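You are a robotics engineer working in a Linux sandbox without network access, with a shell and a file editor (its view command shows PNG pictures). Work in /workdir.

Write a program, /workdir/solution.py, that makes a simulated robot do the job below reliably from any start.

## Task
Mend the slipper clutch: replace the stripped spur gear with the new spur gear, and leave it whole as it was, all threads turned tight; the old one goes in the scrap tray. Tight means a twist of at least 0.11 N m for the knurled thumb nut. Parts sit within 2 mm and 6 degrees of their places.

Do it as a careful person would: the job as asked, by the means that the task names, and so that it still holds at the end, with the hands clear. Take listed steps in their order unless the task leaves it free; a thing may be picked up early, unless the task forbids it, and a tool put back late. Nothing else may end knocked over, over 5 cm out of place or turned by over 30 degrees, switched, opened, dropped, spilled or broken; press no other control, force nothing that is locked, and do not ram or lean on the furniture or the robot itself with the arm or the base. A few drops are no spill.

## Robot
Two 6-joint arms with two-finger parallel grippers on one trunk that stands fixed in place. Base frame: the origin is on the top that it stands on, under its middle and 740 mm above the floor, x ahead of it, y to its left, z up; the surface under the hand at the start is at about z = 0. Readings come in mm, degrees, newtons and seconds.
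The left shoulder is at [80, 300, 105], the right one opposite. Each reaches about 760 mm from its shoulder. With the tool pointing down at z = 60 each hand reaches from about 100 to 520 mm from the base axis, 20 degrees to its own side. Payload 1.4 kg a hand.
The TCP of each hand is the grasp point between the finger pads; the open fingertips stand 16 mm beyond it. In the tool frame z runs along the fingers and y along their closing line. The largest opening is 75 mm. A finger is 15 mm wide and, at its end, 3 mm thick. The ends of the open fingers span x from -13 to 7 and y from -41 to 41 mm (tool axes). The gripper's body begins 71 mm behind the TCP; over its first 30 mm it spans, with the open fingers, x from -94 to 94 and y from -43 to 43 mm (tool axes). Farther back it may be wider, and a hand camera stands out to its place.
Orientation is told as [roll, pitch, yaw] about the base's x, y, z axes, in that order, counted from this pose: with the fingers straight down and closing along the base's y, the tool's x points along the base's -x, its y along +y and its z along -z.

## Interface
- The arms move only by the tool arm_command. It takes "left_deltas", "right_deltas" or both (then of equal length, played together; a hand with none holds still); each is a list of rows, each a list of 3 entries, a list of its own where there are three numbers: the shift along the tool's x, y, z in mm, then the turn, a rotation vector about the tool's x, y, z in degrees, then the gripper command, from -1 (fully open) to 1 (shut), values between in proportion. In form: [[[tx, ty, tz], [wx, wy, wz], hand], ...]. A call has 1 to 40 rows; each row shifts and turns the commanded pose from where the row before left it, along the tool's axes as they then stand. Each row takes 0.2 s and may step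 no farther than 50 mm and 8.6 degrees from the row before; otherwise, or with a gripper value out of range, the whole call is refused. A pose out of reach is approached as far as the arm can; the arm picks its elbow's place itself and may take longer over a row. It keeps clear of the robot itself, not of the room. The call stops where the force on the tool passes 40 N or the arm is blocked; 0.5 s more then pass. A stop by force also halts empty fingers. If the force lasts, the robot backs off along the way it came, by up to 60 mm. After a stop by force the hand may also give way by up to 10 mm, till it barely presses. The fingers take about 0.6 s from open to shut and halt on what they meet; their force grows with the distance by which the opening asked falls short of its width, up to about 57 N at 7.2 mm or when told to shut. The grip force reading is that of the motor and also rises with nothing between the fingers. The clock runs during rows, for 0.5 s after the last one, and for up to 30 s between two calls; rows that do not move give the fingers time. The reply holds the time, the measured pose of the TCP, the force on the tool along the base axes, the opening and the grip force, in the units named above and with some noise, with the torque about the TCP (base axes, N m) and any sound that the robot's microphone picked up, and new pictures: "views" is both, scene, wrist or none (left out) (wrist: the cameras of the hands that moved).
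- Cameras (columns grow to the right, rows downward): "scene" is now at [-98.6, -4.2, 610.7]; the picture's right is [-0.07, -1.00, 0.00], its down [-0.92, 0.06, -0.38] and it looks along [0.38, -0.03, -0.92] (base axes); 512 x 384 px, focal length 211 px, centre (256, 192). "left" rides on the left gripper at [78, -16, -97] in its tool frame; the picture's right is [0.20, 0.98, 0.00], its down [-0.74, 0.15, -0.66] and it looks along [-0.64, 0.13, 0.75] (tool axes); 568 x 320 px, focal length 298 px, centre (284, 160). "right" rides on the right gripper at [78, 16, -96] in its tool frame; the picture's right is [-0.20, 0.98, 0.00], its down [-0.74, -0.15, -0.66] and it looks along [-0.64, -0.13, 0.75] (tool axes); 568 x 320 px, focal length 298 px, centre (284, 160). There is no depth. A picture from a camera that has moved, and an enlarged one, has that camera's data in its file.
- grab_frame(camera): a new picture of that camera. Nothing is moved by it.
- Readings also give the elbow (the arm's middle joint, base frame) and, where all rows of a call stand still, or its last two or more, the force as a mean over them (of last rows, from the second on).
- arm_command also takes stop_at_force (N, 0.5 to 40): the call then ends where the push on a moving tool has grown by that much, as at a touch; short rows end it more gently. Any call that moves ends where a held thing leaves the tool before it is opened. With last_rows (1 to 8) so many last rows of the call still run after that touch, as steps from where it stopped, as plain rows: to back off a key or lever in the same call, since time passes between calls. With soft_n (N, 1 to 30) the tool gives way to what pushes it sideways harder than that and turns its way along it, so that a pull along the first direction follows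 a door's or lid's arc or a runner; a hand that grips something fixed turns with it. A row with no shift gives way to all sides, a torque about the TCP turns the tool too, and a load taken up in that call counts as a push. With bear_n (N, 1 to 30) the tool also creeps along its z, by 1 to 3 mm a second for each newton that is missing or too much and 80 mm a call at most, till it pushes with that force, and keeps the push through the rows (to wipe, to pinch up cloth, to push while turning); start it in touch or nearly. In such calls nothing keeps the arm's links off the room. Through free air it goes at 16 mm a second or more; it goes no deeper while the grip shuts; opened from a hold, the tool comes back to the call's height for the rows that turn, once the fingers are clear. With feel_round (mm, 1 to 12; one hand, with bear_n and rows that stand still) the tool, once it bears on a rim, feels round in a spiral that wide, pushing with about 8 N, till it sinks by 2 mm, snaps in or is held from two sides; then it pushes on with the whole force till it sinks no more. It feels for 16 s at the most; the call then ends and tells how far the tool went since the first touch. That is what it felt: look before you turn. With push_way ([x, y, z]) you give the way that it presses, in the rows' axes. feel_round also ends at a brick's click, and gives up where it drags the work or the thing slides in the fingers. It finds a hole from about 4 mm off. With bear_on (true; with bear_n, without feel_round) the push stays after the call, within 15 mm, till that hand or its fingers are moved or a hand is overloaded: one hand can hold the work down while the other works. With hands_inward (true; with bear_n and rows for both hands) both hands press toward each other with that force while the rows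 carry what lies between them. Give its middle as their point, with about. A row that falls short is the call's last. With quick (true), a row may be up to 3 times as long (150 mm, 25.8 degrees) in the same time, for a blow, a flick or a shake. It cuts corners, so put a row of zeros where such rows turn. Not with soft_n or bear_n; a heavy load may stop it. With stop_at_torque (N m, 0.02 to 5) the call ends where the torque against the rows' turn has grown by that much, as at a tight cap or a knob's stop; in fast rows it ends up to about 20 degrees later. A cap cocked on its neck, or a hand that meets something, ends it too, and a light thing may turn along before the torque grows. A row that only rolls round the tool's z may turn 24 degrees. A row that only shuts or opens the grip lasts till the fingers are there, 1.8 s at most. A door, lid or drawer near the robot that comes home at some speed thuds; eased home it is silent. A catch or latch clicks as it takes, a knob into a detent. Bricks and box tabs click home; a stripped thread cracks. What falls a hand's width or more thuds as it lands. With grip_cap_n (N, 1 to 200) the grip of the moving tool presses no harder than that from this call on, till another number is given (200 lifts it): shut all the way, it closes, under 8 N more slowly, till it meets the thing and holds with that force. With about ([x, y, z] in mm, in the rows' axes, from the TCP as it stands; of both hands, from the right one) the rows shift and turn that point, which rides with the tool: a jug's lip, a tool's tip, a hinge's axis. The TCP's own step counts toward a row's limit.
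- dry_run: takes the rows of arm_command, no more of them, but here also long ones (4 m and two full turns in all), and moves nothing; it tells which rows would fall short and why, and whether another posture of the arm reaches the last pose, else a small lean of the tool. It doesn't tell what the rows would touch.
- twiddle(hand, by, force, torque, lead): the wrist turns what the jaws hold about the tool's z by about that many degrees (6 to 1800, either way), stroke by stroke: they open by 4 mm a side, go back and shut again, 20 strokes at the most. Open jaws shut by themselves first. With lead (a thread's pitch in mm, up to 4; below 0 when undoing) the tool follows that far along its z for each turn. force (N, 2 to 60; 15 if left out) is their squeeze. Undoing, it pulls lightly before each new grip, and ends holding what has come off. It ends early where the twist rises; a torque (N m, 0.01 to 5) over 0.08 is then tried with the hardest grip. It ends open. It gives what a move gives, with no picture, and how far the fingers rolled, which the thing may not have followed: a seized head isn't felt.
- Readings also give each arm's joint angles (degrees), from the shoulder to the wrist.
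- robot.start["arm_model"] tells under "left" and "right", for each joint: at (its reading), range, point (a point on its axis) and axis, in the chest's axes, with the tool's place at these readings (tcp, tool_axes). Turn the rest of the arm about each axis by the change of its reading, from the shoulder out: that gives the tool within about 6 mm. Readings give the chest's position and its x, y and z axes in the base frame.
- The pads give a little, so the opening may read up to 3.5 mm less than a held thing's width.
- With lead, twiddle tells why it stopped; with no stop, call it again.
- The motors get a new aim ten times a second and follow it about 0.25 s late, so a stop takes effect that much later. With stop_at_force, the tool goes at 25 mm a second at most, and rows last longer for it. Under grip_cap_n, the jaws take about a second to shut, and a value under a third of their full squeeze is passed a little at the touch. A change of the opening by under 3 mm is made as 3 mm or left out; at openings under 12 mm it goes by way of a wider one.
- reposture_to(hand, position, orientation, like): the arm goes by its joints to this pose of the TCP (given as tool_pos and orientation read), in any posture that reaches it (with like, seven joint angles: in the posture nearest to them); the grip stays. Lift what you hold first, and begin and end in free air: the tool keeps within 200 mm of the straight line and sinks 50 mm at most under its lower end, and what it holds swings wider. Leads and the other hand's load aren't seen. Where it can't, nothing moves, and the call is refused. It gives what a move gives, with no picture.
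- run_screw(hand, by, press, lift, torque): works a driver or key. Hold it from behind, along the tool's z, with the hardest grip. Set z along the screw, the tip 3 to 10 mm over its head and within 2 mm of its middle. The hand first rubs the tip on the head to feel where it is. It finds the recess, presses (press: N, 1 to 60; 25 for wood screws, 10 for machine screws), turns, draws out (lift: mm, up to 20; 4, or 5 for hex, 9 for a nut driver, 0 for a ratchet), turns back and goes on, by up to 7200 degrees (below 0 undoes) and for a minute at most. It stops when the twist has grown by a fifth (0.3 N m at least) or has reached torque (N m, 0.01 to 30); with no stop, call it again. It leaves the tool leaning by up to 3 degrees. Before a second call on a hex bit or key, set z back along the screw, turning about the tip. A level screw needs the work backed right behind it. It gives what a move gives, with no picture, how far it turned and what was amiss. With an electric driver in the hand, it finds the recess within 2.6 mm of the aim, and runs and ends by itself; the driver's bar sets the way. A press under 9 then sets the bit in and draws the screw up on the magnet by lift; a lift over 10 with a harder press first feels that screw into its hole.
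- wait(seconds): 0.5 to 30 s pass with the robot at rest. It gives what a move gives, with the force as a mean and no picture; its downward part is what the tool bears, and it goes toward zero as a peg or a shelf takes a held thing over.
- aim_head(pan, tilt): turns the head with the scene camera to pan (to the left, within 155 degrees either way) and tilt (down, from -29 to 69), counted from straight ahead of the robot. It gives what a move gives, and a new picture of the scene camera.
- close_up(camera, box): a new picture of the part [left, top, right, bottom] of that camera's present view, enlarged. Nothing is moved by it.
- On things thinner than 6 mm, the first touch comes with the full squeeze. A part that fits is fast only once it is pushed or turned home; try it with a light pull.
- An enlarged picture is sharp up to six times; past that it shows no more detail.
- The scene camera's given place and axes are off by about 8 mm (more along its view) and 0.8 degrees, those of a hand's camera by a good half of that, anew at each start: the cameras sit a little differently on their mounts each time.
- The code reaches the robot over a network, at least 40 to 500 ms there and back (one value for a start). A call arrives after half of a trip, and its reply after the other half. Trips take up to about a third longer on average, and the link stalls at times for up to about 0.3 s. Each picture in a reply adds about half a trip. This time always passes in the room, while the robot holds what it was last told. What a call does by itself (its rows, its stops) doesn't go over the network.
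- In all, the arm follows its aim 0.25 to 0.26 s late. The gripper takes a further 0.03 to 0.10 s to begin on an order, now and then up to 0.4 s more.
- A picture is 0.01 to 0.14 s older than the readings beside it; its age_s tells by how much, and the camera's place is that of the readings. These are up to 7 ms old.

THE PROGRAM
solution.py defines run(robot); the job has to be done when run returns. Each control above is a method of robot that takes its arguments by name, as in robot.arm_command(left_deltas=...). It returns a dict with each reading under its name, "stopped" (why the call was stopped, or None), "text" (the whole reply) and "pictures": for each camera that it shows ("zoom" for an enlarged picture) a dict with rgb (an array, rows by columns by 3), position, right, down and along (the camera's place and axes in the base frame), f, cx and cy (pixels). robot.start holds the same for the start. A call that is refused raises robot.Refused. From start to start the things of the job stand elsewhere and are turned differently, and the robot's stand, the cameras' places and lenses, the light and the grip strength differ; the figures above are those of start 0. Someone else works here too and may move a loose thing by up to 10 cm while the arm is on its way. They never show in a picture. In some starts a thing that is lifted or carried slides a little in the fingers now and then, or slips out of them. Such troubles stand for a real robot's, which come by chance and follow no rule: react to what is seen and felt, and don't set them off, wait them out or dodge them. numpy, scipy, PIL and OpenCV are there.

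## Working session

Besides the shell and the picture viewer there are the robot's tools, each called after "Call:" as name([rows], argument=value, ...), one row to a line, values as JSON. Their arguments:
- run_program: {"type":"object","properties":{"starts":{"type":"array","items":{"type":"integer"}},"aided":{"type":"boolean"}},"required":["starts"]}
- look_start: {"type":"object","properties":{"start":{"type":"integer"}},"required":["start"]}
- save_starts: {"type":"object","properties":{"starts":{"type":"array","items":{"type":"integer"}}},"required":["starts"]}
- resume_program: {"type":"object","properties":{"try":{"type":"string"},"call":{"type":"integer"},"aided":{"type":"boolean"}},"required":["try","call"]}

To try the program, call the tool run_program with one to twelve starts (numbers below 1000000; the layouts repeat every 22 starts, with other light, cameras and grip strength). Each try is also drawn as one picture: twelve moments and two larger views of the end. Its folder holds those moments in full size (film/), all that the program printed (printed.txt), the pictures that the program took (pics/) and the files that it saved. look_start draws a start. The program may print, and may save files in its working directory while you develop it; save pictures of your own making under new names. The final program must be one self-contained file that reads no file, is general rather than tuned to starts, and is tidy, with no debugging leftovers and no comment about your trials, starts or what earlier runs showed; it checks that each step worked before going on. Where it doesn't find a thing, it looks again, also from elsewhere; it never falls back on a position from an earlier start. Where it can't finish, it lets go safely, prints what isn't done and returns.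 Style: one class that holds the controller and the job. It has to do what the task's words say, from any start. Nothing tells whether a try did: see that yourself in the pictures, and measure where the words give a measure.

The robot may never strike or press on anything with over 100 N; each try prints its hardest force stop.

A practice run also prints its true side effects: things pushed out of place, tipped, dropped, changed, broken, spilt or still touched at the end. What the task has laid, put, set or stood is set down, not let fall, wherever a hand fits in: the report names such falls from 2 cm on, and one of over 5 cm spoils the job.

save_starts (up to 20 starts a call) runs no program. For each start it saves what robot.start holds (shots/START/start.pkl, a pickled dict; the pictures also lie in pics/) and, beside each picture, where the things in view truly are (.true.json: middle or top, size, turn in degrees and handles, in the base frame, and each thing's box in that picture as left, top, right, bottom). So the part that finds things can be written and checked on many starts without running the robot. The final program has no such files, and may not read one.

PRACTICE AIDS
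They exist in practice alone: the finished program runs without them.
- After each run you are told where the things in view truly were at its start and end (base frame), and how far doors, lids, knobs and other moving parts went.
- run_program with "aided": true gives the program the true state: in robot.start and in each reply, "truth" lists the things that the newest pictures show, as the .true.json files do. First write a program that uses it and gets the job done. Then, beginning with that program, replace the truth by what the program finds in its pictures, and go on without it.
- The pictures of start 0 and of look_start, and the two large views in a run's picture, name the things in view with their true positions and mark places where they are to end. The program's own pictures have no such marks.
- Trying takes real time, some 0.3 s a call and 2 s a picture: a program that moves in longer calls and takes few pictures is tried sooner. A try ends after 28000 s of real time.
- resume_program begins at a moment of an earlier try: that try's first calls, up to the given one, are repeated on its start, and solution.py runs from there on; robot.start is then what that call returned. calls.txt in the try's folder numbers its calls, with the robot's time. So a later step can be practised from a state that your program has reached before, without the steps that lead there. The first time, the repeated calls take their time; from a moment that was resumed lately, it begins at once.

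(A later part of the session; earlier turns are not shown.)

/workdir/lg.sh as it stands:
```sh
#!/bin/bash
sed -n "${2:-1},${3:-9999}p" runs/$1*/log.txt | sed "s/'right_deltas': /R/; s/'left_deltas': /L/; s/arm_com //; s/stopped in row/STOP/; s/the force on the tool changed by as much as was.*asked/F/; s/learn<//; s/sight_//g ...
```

```bash
cd /workdir && cat src/a_geo.py src/b_arm.py src/c_vis.py src/d_shapes.py
```

```text
"""Mend the slipper clutch: swap its stripped spur gear for the new one and rebuild it.

All lengths are in mm and all angles in degrees. Poses are 4 x 4 matrices. Things are found by
fitting the outlines of their known shapes to the pictures, and the errors of the arms and of the
camera mounts are learnt from the same pictures while the job goes on.
"""
from types import SimpleNamespace

import cv2
import numpy as np
from numpy.lib.stride_tricks import sliding_window_view
from scipy.optimize import least_squares
from scipy.spatial.transform import Rotation

# ---------------------------------------------------------------------------------------------
# Poses
# ---------------------------------------------------------------------------------------------

POINTING_DOWN = np.diag([-1.0, 1.0, -1.0, 1.0])


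def pose(position=(0, 0, 0), turn=(0, 0, 0)):
    """The pose with this position and rotation vector."""
    matrix = np.eye(4)
    matrix[:3, :3] = cv2.Rodrigues(np.radians(np.asarray(turn, float)))[0]
    matrix[:3, 3] = position
    return matrix


def inverse(matrix):
    result = np.eye(4)
    result[:3, :3] = matrix[:3, :3].T
    result[:3, 3] = -matrix[:3, :3].T @ matrix[:3, 3]
    return result


def carry(matrix, points):
    """Points of a pose's own frame, told in the frame that the pose is given in."""
    return np.asarray(points, float) @ matrix[:3, :3].T + matrix[:3, 3]


def turn_of(matrix):
    return Rotation.from_matrix(matrix[:3, :3]).as_rotvec(degrees=True)


def offset_of(start, end):
    """The shift and the turn that lead from one pose to another, in the first one's axes."""
    step = inverse(start) @ end
    return np.r_[step[:3, 3], turn_of(step)]


def between(start, end, share):
    offset = offset_of(start, end) * share
    return start @ pose(offset[:3], offset[3:])


def raised(matrix, by):
    return pose((0, 0, by)) @ matrix


def variances(*spreads):
    return np.diag(np.square(np.array(spreads, float)))


def upright(position, yaw=0.0):
    return pose(position, (0, 0, yaw))


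def yaw_of(matrix):
    """Heading of an upright thing, or of a tool that points down."""
    return np.degrees(np.arctan2(-matrix[0, 1], matrix[1, 1]))


def tilt_of(matrix):
    return np.degrees(np.arccos(np.clip(matrix[2, 2], -1, 1)))


def tool_pose(position, yaw, lean=0.0):
    """The tool pointing down; with a lean, the fingers point away from the hand's camera."""
    return upright(position, yaw) @ POINTING_DOWN @ pose(turn=(0, -lean, 0))


def wrap(angle):
    return (angle + 180.0) % 360.0 - 180.0


def bearing(vector):
    return np.degrees(np.arctan2(vector[1], vector[0]))


def norm(vector):
    return float(np.linalg.norm(vector))


def ring(radius, centre=(0, 0), count=48):
    angles = np.linspace(0, 2 * np.pi, count, endpoint=False)
    return np.c_[np.cos(angles), np.sin(angles)] * radius + centre


def rounded(centres, radius):
    """Outline of a convex shape whose corners are arcs round these centres."""
    return hull_of(np.vstack([ring(radius, centre, 36) for centre in centres]))


def oblong(half_x, half_y, radius):
    corners = [(i * (half_x - radius), j * (half_y - radius)) for i in (-1, 1) for j in (-1, 1)]
    return rounded(corners, radius)


def hull_order(points):
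    return cv2.convexHull(points.astype(np.float32), returnPoints=False)[:, 0]


def hull_of(points):
    return points[hull_order(points)]


def prism(outline, bottom, top):
    return np.vstack([np.c_[outline, np.full(len(outline), z)] for z in (bottom, top)])


def outside_by(polygon, points):
    """How far points lie outside a convex polygon that is in the order of hull_of."""
    sides = np.roll(polygon, -1, 0) - polygon
    normals = np.c_[sides[:, 1], -sides[:, 0]] / (np.hypot(*sides.T)[:, None] + 1e-9)
    return (points @ normals.T - (polygon * normals).sum(1)).max(-1)


# ---------------------------------------------------------------------------------------------
# Arm kinematics
# ---------------------------------------------------------------------------------------------

MOVING_JOINTS = [0, 1, 3, 4, 5, 6]


def read_chain(model, chest):
    """The arm's six moving joints, in the base frame."""
    axes = np.array(model["axis"])[MOVING_JOINTS] @ chest[:3, :3].T
    tool = pose(model["tcp"])
    tool[:3, :3] = Rotation.from_matrix(np.array(model["tool_axes"]).T).as_matrix()
    return {"at": np.array(model["at"])[MOVING_JOINTS],
            "range": np.array(model["range"])[MOVING_JOINTS],
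            "axes": axes / np.linalg.norm(axes, axis=1, keepdims=True),
            "points": carry(chest, np.array(model["point"])[MOVING_JOINTS]),
            "tool": chest @ tool}


def forward(chain, joints):
    """The tool's pose, and each joint's axis and a point on it, at these joint angles."""
    moved, axes, points = np.eye(4), [], []
    for axis, point, change in zip(chain["axes"], chain["points"], joints - chain["at"]):
        axes.append(moved[:3, :3] @ axis)
        points.append(carry(moved, point))
        step = pose(turn=axis * change)
        step[:3, 3] = point - step[:3, :3] @ point
        moved = moved @ step
    return moved @ chain["tool"], np.array(axes), np.array(points)


def backward(chain, target, joints):
    """Joint angles for a tool pose, sought from the given ones; None where there are none."""
    for _ in range(40):
        tool, axes, points = forward(chain, joints)
        error = np.r_[target[:3, 3] - tool[:3, 3], 3.5 * turn_of(target @ inverse(tool))]
        if norm(error) < 0.02:
            return joints
        slopes = np.vstack([np.radians(np.cross(axes, tool[:3, 3] - points)).T, 3.5 * axes.T])
        step = np.linalg.solve(slopes.T @ slopes + 1e-3 * np.eye(6), slopes.T @ error)
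        joints = joints + step * min(1.0, 20 / np.abs(step).max())
    return None



# ---------------------------------------------------------------------------------------------
# Fitting shapes to pictures
# ---------------------------------------------------------------------------------------------

def make_view(picture, camera=None):
    """A picture with its camera's pose and its lens."""
    if camera is None:
        camera = np.eye(4)
        camera[:3] = np.c_[picture["right"], picture["down"], picture["along"], picture["position"]]
        camera[:3, :3] = Rotation.from_matrix(camera[:3, :3]).as_matrix()
    rgb = cv2.GaussianBlur(picture["rgb"].astype(np.float32), (0, 0), 0.7) + 6.0
    return {"camera": camera, "f": picture["f"], "rgb": rgb, "hidden": [],
            "centre": np.array([picture["cx"], picture["cy"]]) - 0.5}


def channel_of(rgb, name):
    """A measure of colour that hardly depends on the strength of the light."""
    red, green, blue = rgb[..., 0], rgb[..., 1], rgb[..., 2]
    if name == "blue":
        return (blue - red) / (blue + red)
    if name == "grey":
        return -np.abs(blue - red) / (blue + red)
    if name == "red":
        return (red - green) / (red + green)
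    return np.log(red + green + blue) / 2


def project(view, points):
    local = carry(inverse(view["camera"]), points)
    return view["centre"] + view["f"] * local[..., :2] / np.maximum(local[..., 2:], 1.0)


def sight(view, pixels, height):
    """Where the rays through these pixels meet the level plane at this height."""
    flat = (np.asarray(pixels, float) - view["centre"]) / view["f"]
    rays = np.concatenate([flat, np.ones_like(flat[..., :1])], -1) @ view["camera"][:3, :3].T
    origin = view["camera"][:3, 3]
    return origin + rays * (height - origin[2]) / np.minimum(rays[..., 2:], -1e-3)


def sample(image, pixels):
    flat = pixels.reshape(len(pixels), -1, 2).astype(np.float32)
    values = cv2.remap(image, flat, None, cv2.INTER_LINEAR, borderMode=cv2.BORDER_REPLICATE)
    return values.reshape(pixels.shape[:-1] + image.shape[2:])


def solid(points, channel=None, step=0.0, hides=True, weight=1.0):
    """A convex body. Across its outline, the named map is higher inside by about the step."""
    return {"points": points, "channel": channel, "step": step, "hides": hides, "weight": weight}


def outline_marks(view, shape, place, spacing):
    """Marks along the visible outlines of a shape, whose solids are listed from back to front."""
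    height, width = view["rgb"].shape[:2]
    in_front, marks = list(view["hidden"]), []
    for body in reversed(shape):
        pixels = project(view, carry(place, body["points"]))
        order = hull_order(pixels)
        polygon, corners = pixels[order], body["points"][order]
        if body["channel"]:
            sides = np.roll(polygon, -1, 0) - polygon
            lengths = np.hypot(*sides.T) + 1e-9
            ends = np.cumsum(lengths)
            along = np.arange(0.5, ends[-1], max(min(spacing, ends[-1] / 24), ends[-1] / 600))
            side = np.searchsorted(ends, along)
            share = (1 - (ends[side] - along) / lengths[side])[:, None]
            points = corners[side] * (1 - share) + np.roll(corners, -1, 0)[side] * share
            normals = np.c_[sides[side, 1], -sides[side, 0]] / lengths[side, None]
            at = project(view, carry(place, points))
            seen = (at > 4).all(1) & (at < (width - 5, height - 5)).all(1)
            for cover in in_front:
                seen &= outside_by(cover, at) > 4
            if seen.any():
                marks.append((body, points[seen], at[seen], normals[seen]))
        if body["hides"]:
            in_front.append(polygon)
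    return marks


def edges_of(view, body, at, normals, reach):
    """Offsets along the normals to the nearest edges that look like this body's, with their trust.

    An edge is chosen by the body's own channel and then placed by its whole change of colour.
    """
    blur, margin = 1.0 + reach / 12, 9
    steps = np.arange(-reach - margin, reach + margin + 1)
    tangents = normals[:, ::-1] * (1, -1)
    grid = (at[:, None, None] + normals[:, None, None] * steps[None, :, None, None]
            + tangents[:, None, None] * np.arange(-2, 3)[None, None, :, None])
    colours = sample(view["rgb"], grid).mean(2)
    taps = np.arange(1 - margin, margin)
    kernel = -taps * np.exp(-taps ** 2 / (2.0 * blur ** 2))
    kernel /= kernel[taps < 0].sum() * body["step"]
    strength = sliding_window_view(channel_of(colours, body["channel"]), len(taps), axis=1) @ kernel
    before, here, after = strength[:, :-2], strength[:, 1:-1], strength[:, 2:]
    merit = np.sqrt(np.clip(here, 0, 3)) * (1 - 0.4 * (steps[margin:-margin] / reach) ** 2)
    merit *= (here >= before) & (here > after)
    rows, best = np.arange(len(at)), merit.argmax(1)
    trust = body["weight"] * np.clip(2 * here[rows, best] - 0.6, 0, 1) * (merit[rows, best] > 0)
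    near = colours[rows[:, None], best[:, None] + margin + np.arange(-5, 6)]
    change = np.einsum("nkc,nc->nk", near, near[:, :3].mean(1) - near[:, -3:].mean(1))
    fall = change[:, 1:-3] - change[:, 3:-1]
    peak = fall[:, 1:-1].argmax(1) + 1
    left, top, right = (fall[rows, peak + k] for k in (-1, 0, 1))
    fine = np.clip((left - right) / (2 * np.minimum(left - 2 * top + right, -1e-6)), -0.5, 0.5)
    return best - reach + peak - 3 + fine, trust


def best_shift(view, marks, reach):
    """The shift in the picture that lays most of the marks on edges of the right kind."""
    stride = max(1, reach // 16)
    steps = np.arange(-reach, reach + 1, stride)
    shifts = np.stack(np.meshgrid(steps, steps), -1).reshape(-1, 2)
    gap = max(2.0, 1.5 * stride)
    soft = cv2.GaussianBlur(view["rgb"], (0, 0), gap / 2)
    score = np.zeros(len(shifts))
    for body, _, at, normals in marks:
        image = channel_of(soft, body["channel"])
        inner, outer = (sample(image, (at + side * gap * normals)[:, None] + shifts) for side in (-1, 1))
        score += body["weight"] * np.clip((inner - outer) / body["step"], -0.5, 1.0).sum(0)
    return shifts[np.argmax(score)].astype(float)


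def edge_offsets(view, marks, reach):
    found = [edges_of(view, body, at, normals, reach) for body, _, at, normals in marks]
    return np.concatenate([f[0] for f in found]), np.concatenate([f[1] for f in found])


def edge_slopes(view, marks, place):
    """How each mark moves along its normal as the shape shifts and turns in its own axes."""
    points = np.vstack([mark[1] for mark in marks])
    normals = np.vstack([mark[3] for mark in marks])
    seen_from = inverse(view["camera"]) @ place
    local = carry(seen_from, points)
    pull = np.c_[normals, -(normals * local[:, :2]).sum(1) / local[:, 2]] * view["f"] / local[:, 2:]
    pull = pull @ seen_from[:3, :3]
    return np.c_[pull, np.radians(np.cross(points, pull))]


def fit_shape(views, shape, guess, spread, search=0.0):
    """The pose of a shape that best fits the views, starting from a guess.

    spread is the covariance of the guess (three shifts and three turns in the shape's axes),
    search how many mm off it may appear. Gives the pose, the share of the outline that was
    confirmed and the information matrix of the measurement.
    """
    place = guess.copy()
    prior = np.linalg.inv(spread)
    scales = [view["f"] / norm(view["camera"][:3, 3] - carry(guess, shape[-1]["points"].mean(0)))
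              for view in views]
    share, information = 0.0, np.zeros((6, 6))
    stages = [None] * (search > 1.5) + [14] * (search > 10) * 2 + [8, 8, 5, 3, 3]
    for reach in stages:
        slopes, offsets, trust = [], [], []
        for view, scale in zip(views, scales):
            marks = outline_marks(view, shape, place, 6 if reach else 9)
            if not marks:
                continue
            slopes.append(edge_slopes(view, marks, place))
            if reach:
                found = edge_offsets(view, marks, reach)
            else:
                shift = best_shift(view, marks, int(search * scale) + 1)
                along = np.vstack([mark[3] for mark in marks]) @ shift
                found = along, np.ones(len(along))
            offsets.append(found[0])
            trust.append(found[1])
        if not slopes:
            return guess, 0.0, information
        slopes, offsets, trust = np.vstack(slopes), np.concatenate(offsets), np.concatenate(trust)
        so_far = offset_of(guess, place)
        change = np.zeros(6)
        for _ in range(8):
            misses = offsets - slopes @ change
            weights = trust / (1 + (misses / (0.3 * reach)) ** 2) ** 2 if reach else trust
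            information = slopes.T @ (slopes * weights[:, None]) / EDGE_VARIANCE
            pull = slopes.T @ (weights * offsets) / EDGE_VARIANCE
            change = np.linalg.solve(information + prior, pull - prior @ so_far)
        place = place @ pose(change[:3], change[3:])
        share = float(np.mean((trust > 0.2) & (np.abs(misses) < 1.6)))
    return place, share, information


EDGE_VARIANCE = 1.5


# ---------------------------------------------------------------------------------------------
# The things' shapes. A part's origin is the middle of its underside, on its bore's axis.
# ---------------------------------------------------------------------------------------------

def disc(radius, bottom, top, centre=(0, 0)):
    return prism(ring(radius, centre), bottom, top)


def egg(radius, nose_radius, nose_at):
    return hull_of(np.vstack([ring(radius), ring(nose_radius, (nose_at, 0))]))


def moved(shape, place):
    return [dict(body, points=carry(place, body["points"])) for body in shape]


def finger_shape(width):
    """Both fingers in the tool's frame: first their tips, then their upper parts."""
    tip = [(6, 0, 15.7), (6, 2.86, 15.7), (-4.64, 0, 15.7), (-4.64, 2.86, 15.7),
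           (7.31, 2.16, 13.02), (7.31, 0, 13.02), (-17.3, 0, 1.32)]
    middle = [(7.17, 7.25, -12.26), (7.17, 0.41, -12.26), (-27.47, 0.41, -12.26)]
    root = [(8.33, 24.3, -55), (8.33, 2.68, -55), (-63.71, 2.68, -55)]
    return [solid((np.array(points) + (0, width / 2, 0)) * (1, side, 1), channel, -0.25)
            for points, channel in ((tip + middle, "light"), (middle + root, None))
            for side in (-1, 1)]


MOTOR_PLATE = rounded([(x, side * y) for x, y in ((-20, 12), (8, 20), (40, 10)) for side in (-1, 1)], 13)
CLUTCH = [solid(prism(oblong(85, 62.2, 2), 0, 5.1), "blue", 0.3),
          solid(disc(25, 8, 59, (-43, 22))),
          solid(disc(15, 4, 60, (29, 0))),
          solid(prism(MOTOR_PLATE, 60.4, 62.8), "blue", 0.25),
          solid(disc(7.2, 71.2, 71.2, (-42.4, 22.2)), "light", 0.2),
          solid(prism(egg(23.8, 9.1, 29.3), 62.8, 65.3), "blue", -0.3),
          solid(disc(7.5, 65, 81, (29.3, 0)))]
SHAFT_TOP = 114.5


def make_part(name, shape, height, width, seat, tips):
    """seat is its underside's height on the shaft, tips that of the fingertips above its underside."""
    return SimpleNamespace(name=name, shape=shape, height=height, width=width, seat=seat, tips=tips)


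def gear_shape(pad_step):
    """A spur gear is known by the friction pad on its face, for its teeth blur its outline."""
    return [solid(disc(21.5, 0, 8)), solid(disc(16.5, 8, 8), "blue", pad_step, hides=False),
            solid(disc(9, 8, 8), "blue", -pad_step, hides=False)]


COVER = make_part("gear cover", [solid(prism(egg(27.2, 12.8, 29), 0, 56.7), "grey", 0.15)], 58, 53, 62.8, 14)
NUT = make_part("thumb nut", [solid(disc(9.86, 0.5, 9.3), "red", 0.25)], 10, 20, 105.8, 1.5)
SPRING = make_part("spring", [solid(disc(6.2, 0.9, 13.1), "blue", -0.25)], 14, 13, 92, 2.5)
PLATE = make_part("slipper plate", [solid(disc(17, 0, 3)), solid(disc(17, 3.1, 3.2), "blue", 0.1),
                                    solid(disc(8.4, 5, 12))], 12, 16.5, 80, 6.5)
OLD_GEAR = make_part("stripped gear", gear_shape(0.15), 8, 43, 72, 1.5)
NEW_GEAR = make_part("new gear", gear_shape(-0.15), 8, 43, 72, 1.5)
```

```bash
cd /workdir && cat src/e_ctl.py devwrap.py probe1.py
```

```text
# ---------------------------------------------------------------------------------------------
# The controller and the job
# ---------------------------------------------------------------------------------------------

TIP_AHEAD = 15.7        # of the TCP
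FULL_OPENING = 75.0
TRAVEL_HEIGHT = 134.0   # of the lowest point of the hand and its load
SWING_RADIUS = 230.0    # an arm draws in at least this far before it swings round its base

# An arm's errors: joint offsets, joint slack, camera mount, and two landmarks' poses.
OFFSETS, SLACK, MOUNT = slice(0, 6), slice(6, 12), slice(12, 18)
LANDMARKS = {"clutch": slice(18, 24), "thing": slice(24, 30)}
SLACK_SPREAD = np.array([0.15, 0.08, 0.08, 0.25, 0.15, 0.15])
FIT_FLOOR = variances(0.08, 0.08, 0.15, 0.05, 0.05, 0.05)


class Trouble(Exception):
    """A step could not be done."""


class ClutchMender:
    def __init__(self, robot):
        self.robot = robot
        self.arms = [self.make_arm(name) for name in ("left", "right")]
        self.arm = None
        self.stack = []

    # ----- Arms and their readings -----

    def make_arm(self, name):
        start = self.robot.start
        chest = pose(start["chest position"])
        chest[:3, :3] = np.array(start["chest axes"]).T
        chain = read_chain(start["arm_model"][name], chest)
        arm = SimpleNamespace(name=name, chain=chain, base=chain["points"][0][:2], grip=-1.0,
                              errors=np.zeros(12), landmarks={}, held=None, in_hand=None,
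                              spread=np.zeros((30, 30)), last_look=chain["at"])
        self.note_readings(arm, start)
        arm.aim = arm.read
        arm.lens = make_view(start["pictures"][name])
        arm.given_mount = inverse(arm.read) @ arm.lens["camera"]
        arm.mount = arm.given_mount
        arm.spread[:18, :18] = variances(*[2.0] * 6, *SLACK_SPREAD, 5, 5, 5, 0.4, 0.4, 0.4)
        return arm

    @staticmethod
    def note_readings(arm, reply):
        arm.read = pose(reply[arm.name + "_tool_pos"])
        arm.read[:3, :3] = Rotation.from_euler("xyz", reply[arm.name + "_orientation"], degrees=True).as_matrix()
        arm.read = arm.read @ POINTING_DOWN
        arm.joints = backward(arm.chain, arm.read, np.array(reply[arm.name + "_joint angles"])[MOVING_JOINTS])
        arm.width = reply[arm.name + "_gripper_width"]
        arm.force = np.array(reply[arm.name + "_ft_force"])
        arm.torque = np.array(reply[arm.name + "_ft_torque"])

    def joint_errors(self):
        return self.arm.errors[OFFSETS] + self.arm.errors[SLACK]

    def tool(self):
        """Where the tool truly is."""
        return forward(self.arm.chain, self.arm.joints + self.joint_errors())[0]

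    def joints_for(self, tool):
        """The joint readings that put the tool truly there, whether in their range or not."""
        out = bearing(tool[:2, 3] - self.arm.base)
        seed = np.array([out, 10, 100, 60, 90, wrap(out - yaw_of(tool))])
        joints = backward(self.arm.chain, tool, seed)
        return None if joints is None else joints - self.joint_errors()

    def reaches(self, tool, margin=1.5):
        joints, limits = self.joints_for(tool), self.arm.chain["range"]
        return joints is not None and (joints > limits[:, 0] + margin).all() and (joints < limits[:, 1] - margin).all()

    def leant_to_reach(self, tool):
        """The same pose, with the fingers leant outward as far as the wrist's range demands."""
        out = np.radians(bearing(tool[:2, 3] - self.arm.base))
        for lean in range(0, 62, 2):
            leant = pose(turn=lean * np.array([np.sin(out), -np.cos(out), 0])) @ tool
            leant[:3, 3] = tool[:3, 3]
            if self.reaches(leant):
                return leant
        raise Trouble("a place is out of reach")

    # ----- Moving -----

    def reading_for(self, tool):
        joints = self.joints_for(tool)
        if joints is None:
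            raise Trouble("a place is out of reach")
        return forward(self.arm.chain, joints)[0]

    def command(self, aims, pace=30.0, rest=0, **options):
        """Lead the commanded pose through these poses. Tells whether the call was stopped."""
        arm, rows = self.arm, []
        for aim in aims:
            offset, start = offset_of(arm.aim, aim), arm.aim
            count = int(max(norm(offset[:3]) / pace, norm(offset[3:]) / 8.4)) + 1
            for step in range(1, count + 1):
                reached = between(start, aim, step / count)
                rows.append([*offset_of(arm.aim, reached).reshape(2, 3).tolist(), arm.grip])
                arm.aim = reached
        rows += [[[0, 0, 0], [0, 0, 0], arm.grip]] * rest
        for first in range(0, len(rows), 40):
            self.reply = self.robot.arm_command(**{arm.name + "_deltas": rows[first:first + 40]}, **options)
            self.note_readings(arm, self.reply)
            if self.reply["stopped"] or "bear_n" in options:
                arm.aim = arm.read
            if self.reply["stopped"]:
                return True
        return False

    def move(self, *tools, **options):
        """Move the tool truly through these poses."""
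        return self.command([self.reading_for(tool) for tool in tools], **options)

    def settle(self, tool, within=0.6):
        """Bring the free tool to this pose, making up for the lag of the soft joints."""
        wanted = self.reading_for(tool)
        for _ in range(4):
            miss = offset_of(self.arm.read, wanted)
            if norm(miss[:3] * (1, 1, 0.7)) < within and norm(miss[3:5]) < 0.8:
                return
            self.command([self.arm.aim @ between(np.eye(4), inverse(self.arm.read) @ wanted, 0.6)])

    def set_opening(self, width, **options):
        self.arm.grip = float(np.clip(1 - 2 * width / FULL_OPENING, -1, 1))
        self.command([], rest=3, **options)

    def lowest_point(self, tool):
        """How far the fingertips or the held part hang below the TCP."""
        points = [(0, 0, TIP_AHEAD)]
        if self.arm.held:
            points += [p for body in self.arm.held.shape for p in carry(self.arm.in_hand, body["points"])]
        return tool[2, 3] - carry(tool, points)[:, 2].min()

    def travel(self, target, radius=SWING_RADIUS):
        """Go up, draw in, swing round the base, reach out and come down."""
        base, start = self.arm.base, self.tool()
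        height = TRAVEL_HEIGHT + self.lowest_point(target)
        ends = [(bearing(tool[:2, 3] - base), norm(tool[:2, 3] - base), tool) for tool in (start, target)]
        (first, near, _), (last, far, _) = ends
        radius = min(radius, near, far)
        inner = []
        for out, distance, tool in ends:
            above = raised(tool, max(0.0, height - tool[2, 3]))
            drawn_in = above.copy()
            drawn_in[:2, 3] = base + (tool[:2, 3] - base) * radius / distance
            inner.append((above, upright((0, 0, 0), -out) @ pose((*-base, 0)) @ drawn_in))
        steps = int(abs(last - first) / 15) + 2
        swing = [upright((*base, 0), first + (last - first) * share) @ between(inner[0][1], inner[1][1], share)
                 for share in np.linspace(0, 1, steps)]
        path = [start, inner[0][0], *swing, inner[1][0], target]
        fine = [between(a, b, share) for a, b in zip(path, path[1:])
                for share in np.linspace(0, 1, int(norm(b[:3, 3] - a[:3, 3]) / 28) + 2)[1:]
                if norm(offset_of(a, b)) > 1]
        if self.move(*[self.leant_to_reach(tool) for tool in fine]):
            raise Trouble("the arm was stopped on its way: %s" % self.reply["stopped"])

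    # ----- Looking with a hand's camera -----

    def look(self, shape, place, margin=8.0):
        """An enlarged picture of a shape that is expected at this place."""
        arm = self.arm
        lens = dict(arm.lens, camera=self.tool() @ arm.mount)
        points = carry(place, np.vstack([body["points"] for body in shape if body["channel"]]))
        pixels = project(lens, points)
        size = np.array(lens["rgb"].shape[1::-1], float)
        border = margin * lens["f"] / norm(points.mean(0) - lens["camera"][:3, 3])
        low, high = np.clip(pixels.min(0) - border, 0, size), np.clip(pixels.max(0) + border, 0, size)
        extent = size * np.clip(((high - low) / size).max(), 0.22, 1.0)
        corner = np.clip((low + high - extent) / 2, 0, size - extent)
        box = [int(round(value)) for value in (*corner, *(corner + extent))]
        view = make_view(self.robot.close_up(camera=arm.name, box=box)["pictures"]["zoom"])
        arm.read = view["camera"] @ inverse(arm.given_mount)
        arm.joints = backward(arm.chain, arm.read, arm.joints)
        kept = np.exp(-np.abs(arm.joints - arm.last_look) / 8.0)
        arm.last_look = arm.joints
        arm.errors[SLACK] *= kept
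        arm.spread[SLACK] *= kept[:, None]
        arm.spread[:, SLACK] *= kept
        arm.spread[SLACK, SLACK] += np.diag((1 - kept ** 2) * SLACK_SPREAD ** 2)
        return view

    def aim_view(self, view, in_front=()):
        """Give a view the camera's true place, and mask what the hand and these bodies hide."""
        arm, tool = self.arm, self.tool()
        view["camera"] = tool @ arm.mount
        in_front = list(in_front) + moved(finger_shape(arm.width), tool)
        if arm.held:
            in_front += moved(arm.held.shape, tool @ arm.in_hand)
        view["hidden"] = [hull_of(project(view, body["points"])) for body in in_front]

    def learn(self, view, shape, expected, slopes, search, least_share):
        """Fit a shape where it is expected, and correct the errors that explain the difference."""
        arm = self.arm
        centre = pose(np.vstack([body["points"] for body in shape]).mean(0))
        lever = np.eye(6)
        lever[:3, 3:] = np.radians(np.cross(centre[:3, 3], np.eye(3))).T
        spread = slopes @ arm.spread @ slopes.T + lever @ FIT_FLOOR @ lever.T
        place, share, information = fit_shape([view], shape, expected, spread, search)
        if share >= least_share:
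            gain = arm.spread @ slopes.T
            change = gain @ np.linalg.solve(spread, offset_of(expected, place))
            arm.spread -= gain @ np.linalg.solve(np.eye(6) + information @ spread, information) @ gain.T
            arm.errors += change[:12]
            arm.mount = arm.mount @ pose(*change[MOUNT].reshape(2, 3))
            for name, landmark in arm.landmarks.items():
                arm.landmarks[name] = landmark @ pose(*change[LANDMARKS[name]].reshape(2, 3))
        return share >= least_share

    @staticmethod
    def apparent_motion(place, axes, points):
        """How a thing seems to move, in its own axes, as the camera turns about these axes."""
        axes, points = axes @ place[:3, :3], carry(inverse(place), points)
        return -np.vstack([np.radians(np.cross(points, axes)).T, axes.T])

    def mount_slopes(self, view, place):
        slopes, camera = np.zeros((6, 30)), view["camera"]
        slopes[:3, 12:15] = -place[:3, :3].T @ camera[:3, :3]
        slopes[:, 15:18] = self.apparent_motion(place, camera[:3, :3].T, np.tile(camera[:3, 3], (3, 1)))
        return slopes

    def sight_fingers(self):
        """Learn the camera's mount from a picture of the open fingers."""
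        shape = finger_shape(self.arm.width)
        view = self.look(shape, self.tool(), margin=12)
        view["camera"] = self.arm.mount
        return self.learn(view, shape, np.eye(4), self.mount_slopes(view, np.eye(4)), 12, 0.7)

    def set_landmark(self, name, place, *spreads):
        arm, slot = self.arm, LANDMARKS[name]
        arm.landmarks[name] = place
        arm.spread[slot], arm.spread[:, slot] = 0, 0
        arm.spread[slot, slot] = variances(*spreads)

    def sight_landmark(self, name, shape, search=0.0, in_front=(), least_share=0.5):
        """Learn the arm's errors and a landmark's place from a picture of it."""
        arm = self.arm
        view = self.look(shape, arm.landmarks[name], margin=4 + search)
        self.aim_view(view, in_front)
        expected = arm.landmarks[name]
        slopes = self.mount_slopes(view, expected)
        _, axes, points = forward(arm.chain, arm.joints + self.joint_errors())
        slopes[:, OFFSETS] = slopes[:, SLACK] = self.apparent_motion(expected, axes, points)
        slopes[:, LANDMARKS[name]] = np.eye(6)
        return self.learn(view, shape, expected, slopes, search, least_share)

    def sight_clutch(self, search=0.0):
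        shape = CLUTCH + [body for part in self.stack for body in moved(part.shape, pose((0, 0, part.seat)))]
        return self.sight_landmark("clutch", shape, search)


# ======================= dev wrapper =======================
import pickle as _pk, time as _tm, sys as _sys
np.set_printoptions(precision=2, suppress=True, linewidth=200)
_LOG = open('log.txt', 'w'); _N = [0]; _FITS = [0]; _CLK = [0.0]
def log(*a): print('[%d %.0fs]' % (_N[0], _CLK[0]), *a, file=_LOG, flush=True)
def P6(T): return np.r_[T[:3, 3], turn_of(T)]
def T6(T): return np.r_[T[:3, 3], yaw_of(T), turn_of(inverse(upright((0,0,0),yaw_of(T))) @ T @ POINTING_DOWN)[:2]]
class _Robot:
    def __init__(s, r): s._r = r; s.start = r.start; s.Refused = r.Refused; s.job = None; s.truth = r.start.get('truth'); s.moves = []
    def __getattr__(s, n):
        f = getattr(s._r, n)
        def g(**k):
            r = f(**k); _N[0] += 1; _CLK[0] = r.get('clock', _CLK[0])
            if r.get('truth'): s.truth = r['truth']
            if n not in ('close_up', 'grab_frame'):
                h = s.job.arm.name if s.job and s.job.arm else 'right'
                o = {a: (len(b) if a.endswith('deltas') else b) for a, b in k.items()}
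                ex = [l for l in r['text'].split('\n') if not l.startswith(('left', 'right_', 'right j', 'chest', 'head', 'clock')) and l.strip()]
                if h + '_tool_pos' in r:
                    log(n[:7], o, r[h + '_tool_pos'], r[h + '_orientation'], 'F', r[h + '_ft_force'], 'T', r[h + '_ft_torque'], 'w', r[h + '_gripper_width'], r[h + '_finger_force'], r['stopped'] or '', ex or '')
                    if s.job and s.job.arm: s.moves.append((_N[0], h, s.job.arm.aim.copy(), {a: b for a, b in r.items() if a.startswith(h)}, o, r['stopped']))
                else: log(n, o, ex)
            return r
        return g
def _draw(view, shape, place):
    im = view['rgb'][:, :, ::-1]; im = cv2.convertScaleAbs(im, alpha=min(2.5, 130 / im.mean()))
    marks = outline_marks(view, shape, place, 6)
    if marks:
        off, tr = edge_offsets(view, marks, 3); at = np.vstack([m[2] for m in marks])
        for a, o, t in zip(at, off, tr): cv2.circle(im, tuple(np.round(a * 16).astype(int)), 14, (0, 255, 0) if t > 0.2 and abs(o) < 1.6 else (255, 0, 255), -1, cv2.LINE_AA, 4)
    for h in view['hidden']: cv2.polylines(im, [np.round(np.clip(h,-1e4,1e4)).astype(np.int32)], True, (0, 128, 255), 1)
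    return im
_mv = make_view
def make_view(picture, camera=None):
    v = _mv(picture, camera); v['raw'] = picture['rgb']; v['n'] = _N[0]; v['given'] = v['camera'].copy(); return v
_fit = fit_shape
def fit_shape(views, shape, guess, spread, search=0.0):
    place, share, info = _fit(views, shape, guess, spread, search); _FITS[0] += 1
    who = _sys._getframe(1).f_code.co_name + '<' + _sys._getframe(2).f_code.co_name + '<' + _sys._getframe(3).f_code.co_name
    name = 'f%03d' % _FITS[0]; c = pose(shape[-1]['points'].mean(0))
    log(name, who, 'share %.2f' % share, 'moved', offset_of(guess @ c, place @ c))
    im = _draw(views[0], shape, place); cv2.putText(im, '%s [%d] %.2f' % (name, _N[0], share), (3, 14), 0, 0.5, (0, 255, 255), 1)
    cv2.imwrite(name + '.jpg', im, [1, 88])
    _pk.dump(dict(view={k: v for k, v in views[0].items() if k != 'rgb'}, shape=shape, guess=guess, spread=spread, search=search, place=place, share=share, who=who), open(name + '.pkl', 'wb'))
    return place, share, info
def checkpoint(job, tag):
    st = {k: v for k, v in job.__dict__.items() if k not in ('robot', 'reply')}
    parts = {id(v): k for k, v in globals().items() if isinstance(v, SimpleNamespace) and k.isupper()}
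    class Pk(_pk.Pickler):
        def persistent_id(s, o): return parts.get(id(o))
    with open('ck_%d_%s.pkl' % (_N[0], tag), 'wb') as f: Pk(f).dump((st, _N[0], _FITS[0]))
    log('CHECKPOINT', tag)
def restore(robot, path):
    class Up(_pk.Unpickler):
        def persistent_load(s, i): return globals()[i]
    job = ClutchMender.__new__(ClutchMender); st, _N[0], _FITS[0] = Up(open(path, 'rb')).load(); job.__dict__.update(st)
    job.robot = _Robot(robot); job.robot.job = job; return job
def fresh(robot):
    r = _Robot(robot); job = ClutchMender(r); r.job = job; return job
def snap(job, name, shape=None, place=None, margin=8):
    v = job.look(shape, place, margin) if shape else make_view(job.robot.grab_frame(camera=job.arm.name)['pictures'][job.arm.name])
    job.aim_view(v); cv2.imwrite(name + '.png', v['raw'][:, :, ::-1]); log('snap', name)
    _pk.dump(dict(view={k: x for k, x in v.items() if k != 'rgb'}, tool=job.tool(), place=place, width=job.arm.width, in_hand=job.arm.in_hand, clutch=job.arm.landmarks.get('clutch'), truth=job.robot.truth), open(name + '.pkl', 'wb'))
def done(job): _pk.dump(job.robot.moves, open('moves.pkl', 'wb'))
def true_of(job, name): return [t for t in job.robot.truth if t['name'] == name and 'centre' in t][0]
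def begin(robot):
    job=fresh(robot); c=true_of(job,'gear cover'); C=upright((*c['centre'][:2],0),c['yaw'])@pose((-7.4,0,0))
    job.arm=arm=job.arms[0 if c['yaw']<-100 else 1]; job.stack=[COVER]
    b0=bearing(arm.read[:2,3]-arm.base); b=bearing(C[:2,3]-arm.base); u=lambda a:np.array([np.cos(np.radians(a)),np.sin(np.radians(a))])
    job.move(tool_pose((*(arm.base+150*u(b0)),160),b0,15)); log(job.sight_fingers(), offset_of(arm.given_mount,arm.mount))
    job.travel(tool_pose((*(arm.base+150*u(b)),160),b,15)); log(job.sight_fingers(), offset_of(arm.given_mount,arm.mount))
    job.set_landmark('clutch',C@upright((3,-3,0),1.5),10,10,.1,.05,.05,3)
    for i,(dy,back,z,lean) in enumerate(((0,70,150,5),(40,30,152,0),(-40,30,152,0),(-70,45,150,0))):
        t=job.leant_to_reach(tool_pose((*(arm.landmarks['clutch'][:2,3]-back*u(b+dy)),z),b+dy,lean)); job.move(t)
        log(job.sight_clutch(20 if i==0 else 5),arm.errors,P6(arm.landmarks['clutch']))
    log('true',P6(C),'sig',np.sqrt(np.diag(arm.spread)))
    return job

def grip_pose(place,part,yaw): return tool_pose(carry(place,(0,0,part.tips+TIP_AHEAD)),yaw)
def shut(job,part,place,force):
    job.arm.grip=1.0; job.command([],rest=6,grip_cap_n=force); job.arm.held=part; job.arm.in_hand=inverse(job.tool())@place
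def spot(job,k):
    b=bearing(job.arm.landmarks['clutch'][:2,3]-job.arm.base); u=lambda a:np.array([np.cos(np.radians(a)),np.sin(np.radians(a))])
    r,a=((300,-18),(185,5),(185,-22),(255,1))[k]; return upright((*(job.arm.base+r*u(a)),0),a),a
def park(job,k,tag,place=None):
    arm=job.arm; S,a=spot(job,k); part=arm.held
    S=upright(S[:3,3],a+yaw_of(job.tool()@arm.in_hand)-yaw_of(job.tool())); t=S@inverse(arm.in_hand)
    job.travel(raised(t,15)); snap(job,tag+'_low',[solid(part.shape[0]['points'],'x')],job.tool()@arm.in_hand,12)
    job.move(raised(t,-6),pace=3,stop_at_force=4); log('touch',P6(job.tool()@arm.in_hand)); S=job.tool()@arm.in_hand
    job.set_opening(min(75,part.width+14)); job.command([],rest=2); arm.held=None; S=upright((*S[:2,3],0),yaw_of(S))
    job.move(raised(job.tool(),part.height+8)); snap(job,tag+'_t1',[solid(part.shape[0]['points'],'x')],S,12)
    job.move(raised(job.tool(),30)); snap(job,tag+'_t2',[solid(part.shape[0]['points'],'x')],S,12)
    job.__dict__.setdefault('parked',{})[tag]=S
def X(part): return [solid(part.shape[0]['points'],'x')]
def dry(job,*tools):
    a=job.arm.aim; rows=[]
    for t in tools:
        r=job.reading_for(t); rows.append([*offset_of(a,r).reshape(2,3).tolist(),job.arm.grip]); a=r
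    r=job.robot.dry_run(**{job.arm.name+'_deltas':rows}); return r
def inhand(job):
    arm=job.arm; v=job.look(X(arm.held),job.tool()@arm.in_hand,6); v['camera']=arm.mount; v['hidden']=[hull_of(project(v,b['points'])) for b in finger_shape(arm.width)]
    p,sh,_=fit_shape([v],arm.held.shape,arm.in_hand,variances(1,1,1,2,2,.01 if arm.held is not COVER else 2),2); arm.in_hand=p; log('INHAND',P6(p@upright((0,0,0),0))[:3],'axis',p[:3,2])
def fetch(job,part,S,yaw,force=20):
    arm=job.arm; job.set_opening(min(75,part.width+16)); job.travel(raised(grip_pose(S,part,yaw),part.height+25))
    job.set_landmark('thing',S,5,5,.1,.1,.1,5 if part is COVER else .01); G=lambda:arm.landmarks['thing']; job.sight_landmark('thing',part.shape,8)
    if part is COVER: yaw=yaw_of(G())
    job.move(raised(grip_pose(G(),part,yaw),4)); job.sight_landmark('thing',part.shape,2)
    t=grip_pose(G(),part,yaw); job.move(t); job.settle(t); shut(job,part,G(),force); job.move(raised(t,20),pace=6); inhand(job)
def over(job,z,y,dx=0,dy=0):
    arm=job.arm; P=upright(carry(arm.landmarks['clutch'],(0,0,z)),y)@pose((dx,dy,0))@upright((0,0,0),yaw_of(job.tool()@arm.in_hand)-yaw_of(job.tool())); return P@inverse(arm.in_hand)
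def where(job): return P6(inverse(job.arm.landmarks['clutch'])@job.tool()@job.arm.in_hand)
```

```bash
cd /workdir && tail -n 40 solution.py | cut -c1-260; ls runs; ./lg.sh 015 | tail -n 30; cat lay.py; cat dv.py; cat fits.py
```

```text
    job.travel(raised(t,15)); snap(job,tag+'_low',[solid(part.shape[0]['points'],'x')],job.tool()@arm.in_hand,12)
    job.move(raised(t,-6),pace=3,stop_at_force=4); log('touch',P6(job.tool()@arm.in_hand)); S=job.tool()@arm.in_hand
    job.set_opening(min(75,part.width+14)); job.command([],rest=2); arm.held=None; S=upright((*S[:2,3],0),yaw_of(S))
    job.move(raised(job.tool(),part.height+8)); snap(job,tag+'_t1',[solid(part.shape[0]['points'],'x')],S,12)
    job.move(raised(job.tool(),30)); snap(job,tag+'_t2',[solid(part.shape[0]['points'],'x')],S,12)
    job.__dict__.setdefault('parked',{})[tag]=S
def X(part): return [solid(part.shape[0]['points'],'x')]
def dry(job,*tools):
    a=job.arm.aim; rows=[]
    for t in tools:
        r=job.reading_for(t); rows.append([*offset_of(a,r).reshape(2,3).tolist(),job.arm.grip]); a=r
    r=job.robot.dry_run(**{job.arm.name+'_deltas':rows}); return r
def inhand(job):
    arm=job.arm; v=job.look(X(arm.held),job.tool()@arm.in_hand,6); v['camera']=arm.mount; v['hidden']=[hull_of(project(v,b['points'])) for b in finger_shape(arm.width)]
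    p,sh,_=fit_shape([v],arm.held.shape,arm.in_hand,variances(1,1,1,2,2,.01 if arm.held is not COVER else 2),2); arm.in_hand=p; log('INHAND',P6(p@upright((0,0,0),0))[:3],'axis',p[:3,2])
def fetch(job,part,S,yaw,force=20):
    arm=job.arm; job.set_opening(min(75,part.width+16)); job.travel(raised(grip_pose(S,part,yaw),part.height+25))
    job.set_landmark('thing',S,5,5,.1,.1,.1,5 if part is COVER else .01); G=lambda:arm.landmarks['thing']; job.sight_landmark('thing',part.shape,8)
    if part is COVER: yaw=yaw_of(G())
    job.move(raised(grip_pose(G(),part,yaw),4)); job.sight_landmark('thing',part.shape,2)
    t=grip_pose(G(),part,yaw); job.move(t); job.settle(t); shut(job,part,G(),force); job.move(raised(t,20),pace=6); inhand(job)
def over(job,z,y,dx=0,dy=0):
    arm=job.arm; P=upright(carry(arm.landmarks['clutch'],(0,0,z)),y)@pose((dx,dy,0))@upright((0,0,0),yaw_of(job.tool()@arm.in_hand)-yaw_of(job.tool())); return P@inverse(arm.in_hand)
def where(job): return P6(inverse(job.arm.landmarks['clutch'])@job.tool()@job.arm.in_hand)
def run(robot):
    job=restore(robot,'/workdir/runs/013_start1/ck_207_apart.pkl'); arm=job.arm; C=lambda z=0:raised(arm.landmarks['clutch'],z)
    job.robot.wait(seconds=.5); arm.aim=arm.read; b=bearing(C()[:2,3]-arm.base)
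    job.move(raised(job.tool(),10)); job.move(tool_pose(job.tool()[:3,3],20))
    job.set_landmark('thing',upright((55,-106,20),0),10,10,.3,.2,.2,.01); job.sight_landmark('thing',NEW_GEAR.shape,15); job.parked['gear']=upright(arm.landmarks['thing'][:3,3],0)
    for part,tag,y0,y in ((NEW_GEAR,'gear',20,yaw_of(C())+15),(PLATE,'plate',0,b),(SPRING,'spring',-22,b),(NUT,'nut',5,b+100)):
        fetch(job,part,job.parked[tag],y0); job.travel(over(job,122,y)); job.sight_clutch(3); inhand(job); job.move(over(job,117,y)); job.settle(over(job,117,y))
        if part is NUT: break
        job.move(over(job,106,y),pace=2,stop_at_force=6); log('ENTER',where(job))
        job.move(over(job,part.seat-3,y),pace=4,stop_at_force=6); log('SEAT',where(job))
        job.set_opening(part.width+11); arm.held=None; job.stack.append(part); job.move(raised(job.tool(),15)); job.sight_clutch(0)
    checkpoint(job,'nutover')
    job.move(over(job,106,y),pace=2,stop_at_force=4); log('NUT ON',where(job)); z=where(job)[2]; snap(job,'nut0',X(NUT),job.tool()@arm.in_hand,12)
    job.move(*[over(job,z-1-a/360*.8,y-a) for a in np.arange(8,201,8)]); log('after stroke',where(job)); z1=job.tool()[2,3]
    job.move(over(job,z+5,y-200)); log('PULL',job.tool()[2,3]-z1); snap(job,'nut1',X(NUT),job.tool()@arm.in_hand,12); job.move(over(job,z-.4,y-200))
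    checkpoint(job,'nutstarted'); done(job)
003_start1
004_start1
005_start1
006_start1
007_start1
007_start10
007_start12
007_start13
007_start14
007_start2
007_start3
007_start4
007_start6
007_start7
007_start8
007_start9
008_start1
009_start1
010_start1
010_start13
010_start16
010_start9
011_start1
011_start13
011_start16
011_start9
012_start1
013_start1
014_start1
015_start1
[285 435s] {R3} [310.8, -122.0, 120.9] [2.5, -1.3, 33.9] F [0.9, 0.7, 0.8] T [-0.02, -0.04, 0.03] w 35.4 0.1  
[286 439s] {R14} [249.1, -274.2, 50.1] [2.8, -1.4, 4.7] F [-0.3, 0.0, 2.0] T [0.04, 0.01, -0.02] w 35.4 0.1  
[287 439s] f040 landmark<fetch share 0.97 moved [-0.17 -0.97 -0.17 -0.   -0.   -0.05]
[288 440s] {R2} [250.4, -274.9, 19.0] [2.8, -1.4, 4.6] F [0.1, -0.2, 1.0] T [-0.02, 0.05, 0.0] w 35.4 0.1  
[289 440s] f041 landmark<fetch share 0.84 moved [-0.11 -0.43  0.11  0.06 -0.01 -0.05]
[290 441s] {R1} [250.0, -275.0, 15.4] [2.8, -1.3, 4.7] F [-0.2, -0.4, 3.2] T [-0.06, 0.03, 0.03] w 35.4 0.1  
[291 442s] {R1} [250.0, -276.1, 15.3] [3.2, -1.3, 4.4] F [-0.9, 1.4, 4.9] T [-0.12, -0.07, 0.03] w 35.4 0.0  
[292 443s] {R1} [250.3, -276.5, 15.5] [3.3, -1.2, 4.4] F [-0.7, 1.6, 4.6] T [-0.09, -0.05, 0.0] w 35.2 0.0  
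[293 444s] {R1} [250.4, -276.5, 15.7] [3.3, -1.3, 4.5] F [-1.6, 2.6, 2.4] T [-0.07, -0.02, 0.0] w 35.2 0.0  
[294 444s] {R1} [250.6, -276.9, 15.7] [3.1, -1.2, 4.5] F [-2.1, 2.9, 1.5] T [0.01, -0.05, -0.03] w 35.4 0.1  
[295 447s] {R6, 'grip_cap_n': 20} [252.7, -281.8, 15.5] [1.8, -1.9, 5.1] F [-1.0, -0.1, 0.4] T [-0.01, -0.02, 0.01] w 18.9 17.0  
[296 449s] {R4} [250.6, -276.3, 33.5] [2.8, -1.4, 4.8] F [2.9, 0.6, -1.1] T [-0.03, -0.03, -0.04] w 18.9 15.8  
[297 449s] f042 inhand<fetch<run share 0.99 moved [-1.25 -3.2   0.37  0.56 -0.05  0.  ]
[297 449s] INHAND [ 0.65  0.11 16.66] axis [-0.01 -0.02 -1.  ]
[298 455s] {R27} [310.8, -124.4, 137.6] [-2.8, -3.4, 133.6] F [-1.4, 0.1, 1.5] T [-0.04, -0.01, 0.02] w 18.9 16.7  
[299 455s] f043 landmark<clutch share 0.68 moved [ 1.08  0.3  -0.48 -0.04 -0.12 -0.13]
[300 455s] f044 inhand<run<<module> share 0.99 moved [-0.04  0.    0.08 -0.1   0.34  0.  ]
[300 455s] INHAND [ 0.72  0.07 16.58] axis [-0.01 -0.02 -1.  ]
[301 456s] {R1} [311.0, -124.2, 131.1] [-2.7, -3.4, 133.6] F [0.4, 0.2, 1.0] T [-0.03, 0.02, -0.01] w 18.9 16.5  
[301 456s] CHECKPOINT nutover
[302 458s] {R6, 'stop_at_force': 4} [310.9, -124.6, 125.3] [-2.8, -3.4, 133.7] F [-0.7, -0.5, -0.4] T [-0.17, 0.07, -0.01] w 18.9 17.2 STOP 5 (right hand): F; the commanded pose now lies on 
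[302 458s] NUT ON [  -0.13    0.1   111.3    -0.43    0.16 -160.48]
[303 458s] snap nut0
[304 464s] {R25} [312.9, -125.8, 128.0] [0.7, 2.0, -66.4] F [1.4, 0.4, 4.3] T [-0.09, 0.02, 0.01] w 18.9 16.7  
[304 464s] after stroke [ -1.27  -0.06 110.64   0.33   0.14  -0.45]
[305 465s] {R1} [312.9, -126.1, 129.2] [0.0, 1.8, -66.4] F [-5.0, -0.9, -13.2] T [0.19, -0.06, -0.02] w 18.9 17.0  
[305 465s] PULL 1.3085141135297818
[306 465s] snap nut1
[307 466s] {R1} [312.6, -125.4, 128.2] [0.4, 1.8, -66.4] F [2.7, 0.7, 4.2] T [-0.08, 0.06, 0.01] w 18.9 17.1  
[307 466s] CHECKPOINT nutstarted
import json,numpy as np
def truth(s):
    t=json.load(open(f'shots/{s}/pics/000_scene.true.json'))
    return {x['name']:x for x in t['things'] if 'centre' in x}
if __name__=='__main__':
  for s in range(22):
    T=truth(s); c=np.array(T['gear cover']['centre'][:2]); g=np.array(T['new spur gear']['centre'][:2]); b=np.array(T['peg block']['centre'][:2])
    tr=np.array(T['scrap tray']['centre'][:2]) if 'scrap tray' in T else np.array([7,-148])
    L=T['leaflet']; a=np.radians(L['yaw']); n=np.array([-np.sin(a),np.cos(a)])
    out=f'{s:2d} leaf {abs((c-np.array(L["centre"][:2]))@n)-96:.0f} '
    for h,B in (('R',np.array([60,-300])),('L',np.array([60,300]))):
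        out+=h+' '+' '.join(f'{nm}{np.linalg.norm(p-B):4.0f}/{np.degrees(np.arctan2(*(p-B)[::-1])):4.0f}' for nm,p in (('c',c),('t',tr),('g',g),('p1',b),('p2',2*b-g)))+' | '
    print(out)
# dev helpers for viewing fits
import cv2,numpy as np,pickle
def draw(S,view,shape,place,gain=None):
    im=view['rgb'][:,:,::-1]; im=cv2.convertScaleAbs(im,alpha=gain or min(2.5,130/im.mean()))
    marks=S.outline_marks(view,shape,place,6)
    if marks:
        off,tr=S.edge_offsets(view,marks,3); at=np.vstack([m[2] for m in marks])
        for a,o,t in zip(at,off,tr): cv2.circle(im,tuple(np.round(a*16).astype(int)),14,(0,255,0) if t>0.2 and abs(o)<1.6 else (255,0,255),-1,cv2.LINE_AA,4)
    for b in shape:
        if not b['channel']: cv2.polylines(im,[np.round(S.hull_of(S.project(view,S.carry(place,b['points'])))*16).astype(np.int32)],True,(0,255,255),1,cv2.LINE_AA,4)
    for h in view['hidden']: cv2.polylines(im,[np.round(h).astype(np.int32)],True,(0,128,255),1)
    return im
def sheet(ims,cols=3,name='/workdir/tmp/a.png',scale=1):
    H=max(i.shape[0] for i in ims);W=max(i.shape[1] for i in ims); ims=[np.pad(i,((0,H-i.shape[0]),(0,W-i.shape[1]),(0,0))) for i in ims]
    while len(ims)%cols: ims.append(ims[0]*0)
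    o=np.vstack([np.hstack(ims[i:i+cols]) for i in range(0,len(ims),cols)])
    cv2.imwrite(name,o if scale==1 else cv2.resize(o,None,fx=scale,fy=scale,interpolation=cv2.INTER_AREA))
def label(im,t): cv2.putText(im,str(t),(3,14),0,0.5,(0,255,255),1); return im
def module(*parts):
    import types,glob
    m=types.ModuleType('S'); src=''.join(open(f).read() for f in (parts or sorted(glob.glob('/workdir/src/*.py'))))
    open('/workdir/tmp/_S.py','w').write(src); exec(compile(src,'/workdir/tmp/_S.py','exec'),m.__dict__); return m
def load(S,path):
    D=pickle.load(open(path,'rb')); v=D['view']; v['rgb']=cv2.GaussianBlur(v['raw'].astype(np.float32),(0,0),0.7)+6; return D,v
def circles(S,v,place,rz,k=3,box=None):
    im=v['raw'][:,:,::-1]; im=cv2.resize(cv2.convertScaleAbs(im,alpha=min(2.5,130/im.mean())),None,fx=k,fy=k,interpolation=cv2.INTER_CUBIC)
    P=[]
    for r,z in rz:
        p=(S.project(v,S.carry(place,S.disc(r,z,z)[:48]))+.5)*k-.5; P.append(p)
        for q in p: cv2.circle(im,tuple(np.round(q*16).astype(int)),20,(0,0,255),-1,cv2.LINE_AA,4)
    P=np.vstack(P); a=np.maximum(P.min(0)-25,0).astype(int); b=(P.max(0)+25).astype(int); return im[a[1]:b[1],a[0]:b[0]]
import sys,cv2,glob,dv
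d=sys.argv[1]; cols=int(sys.argv[2]); ims=[]
for n in sys.argv[3:]:
    if '-' in n and n.replace('-','').isdigit(): a,b=map(int,n.split('-')); fs=[f'{d}/f{i:03d}.jpg' for i in range(a,b+1)]
    elif n.isdigit(): fs=[f'{d}/f{int(n):03d}.jpg']
    else: fs=sorted(glob.glob(f'{d}/{n}.png'))
    for f in fs:
        im=cv2.imread(f)
        if im is None: continue
        if f.endswith('png'): im=dv.label(cv2.convertScaleAbs(im,alpha=min(2.5,130/im.mean())),f.split('/')[-1][:-4])
        ims.append(im)
dv.sheet(ims,cols)
```

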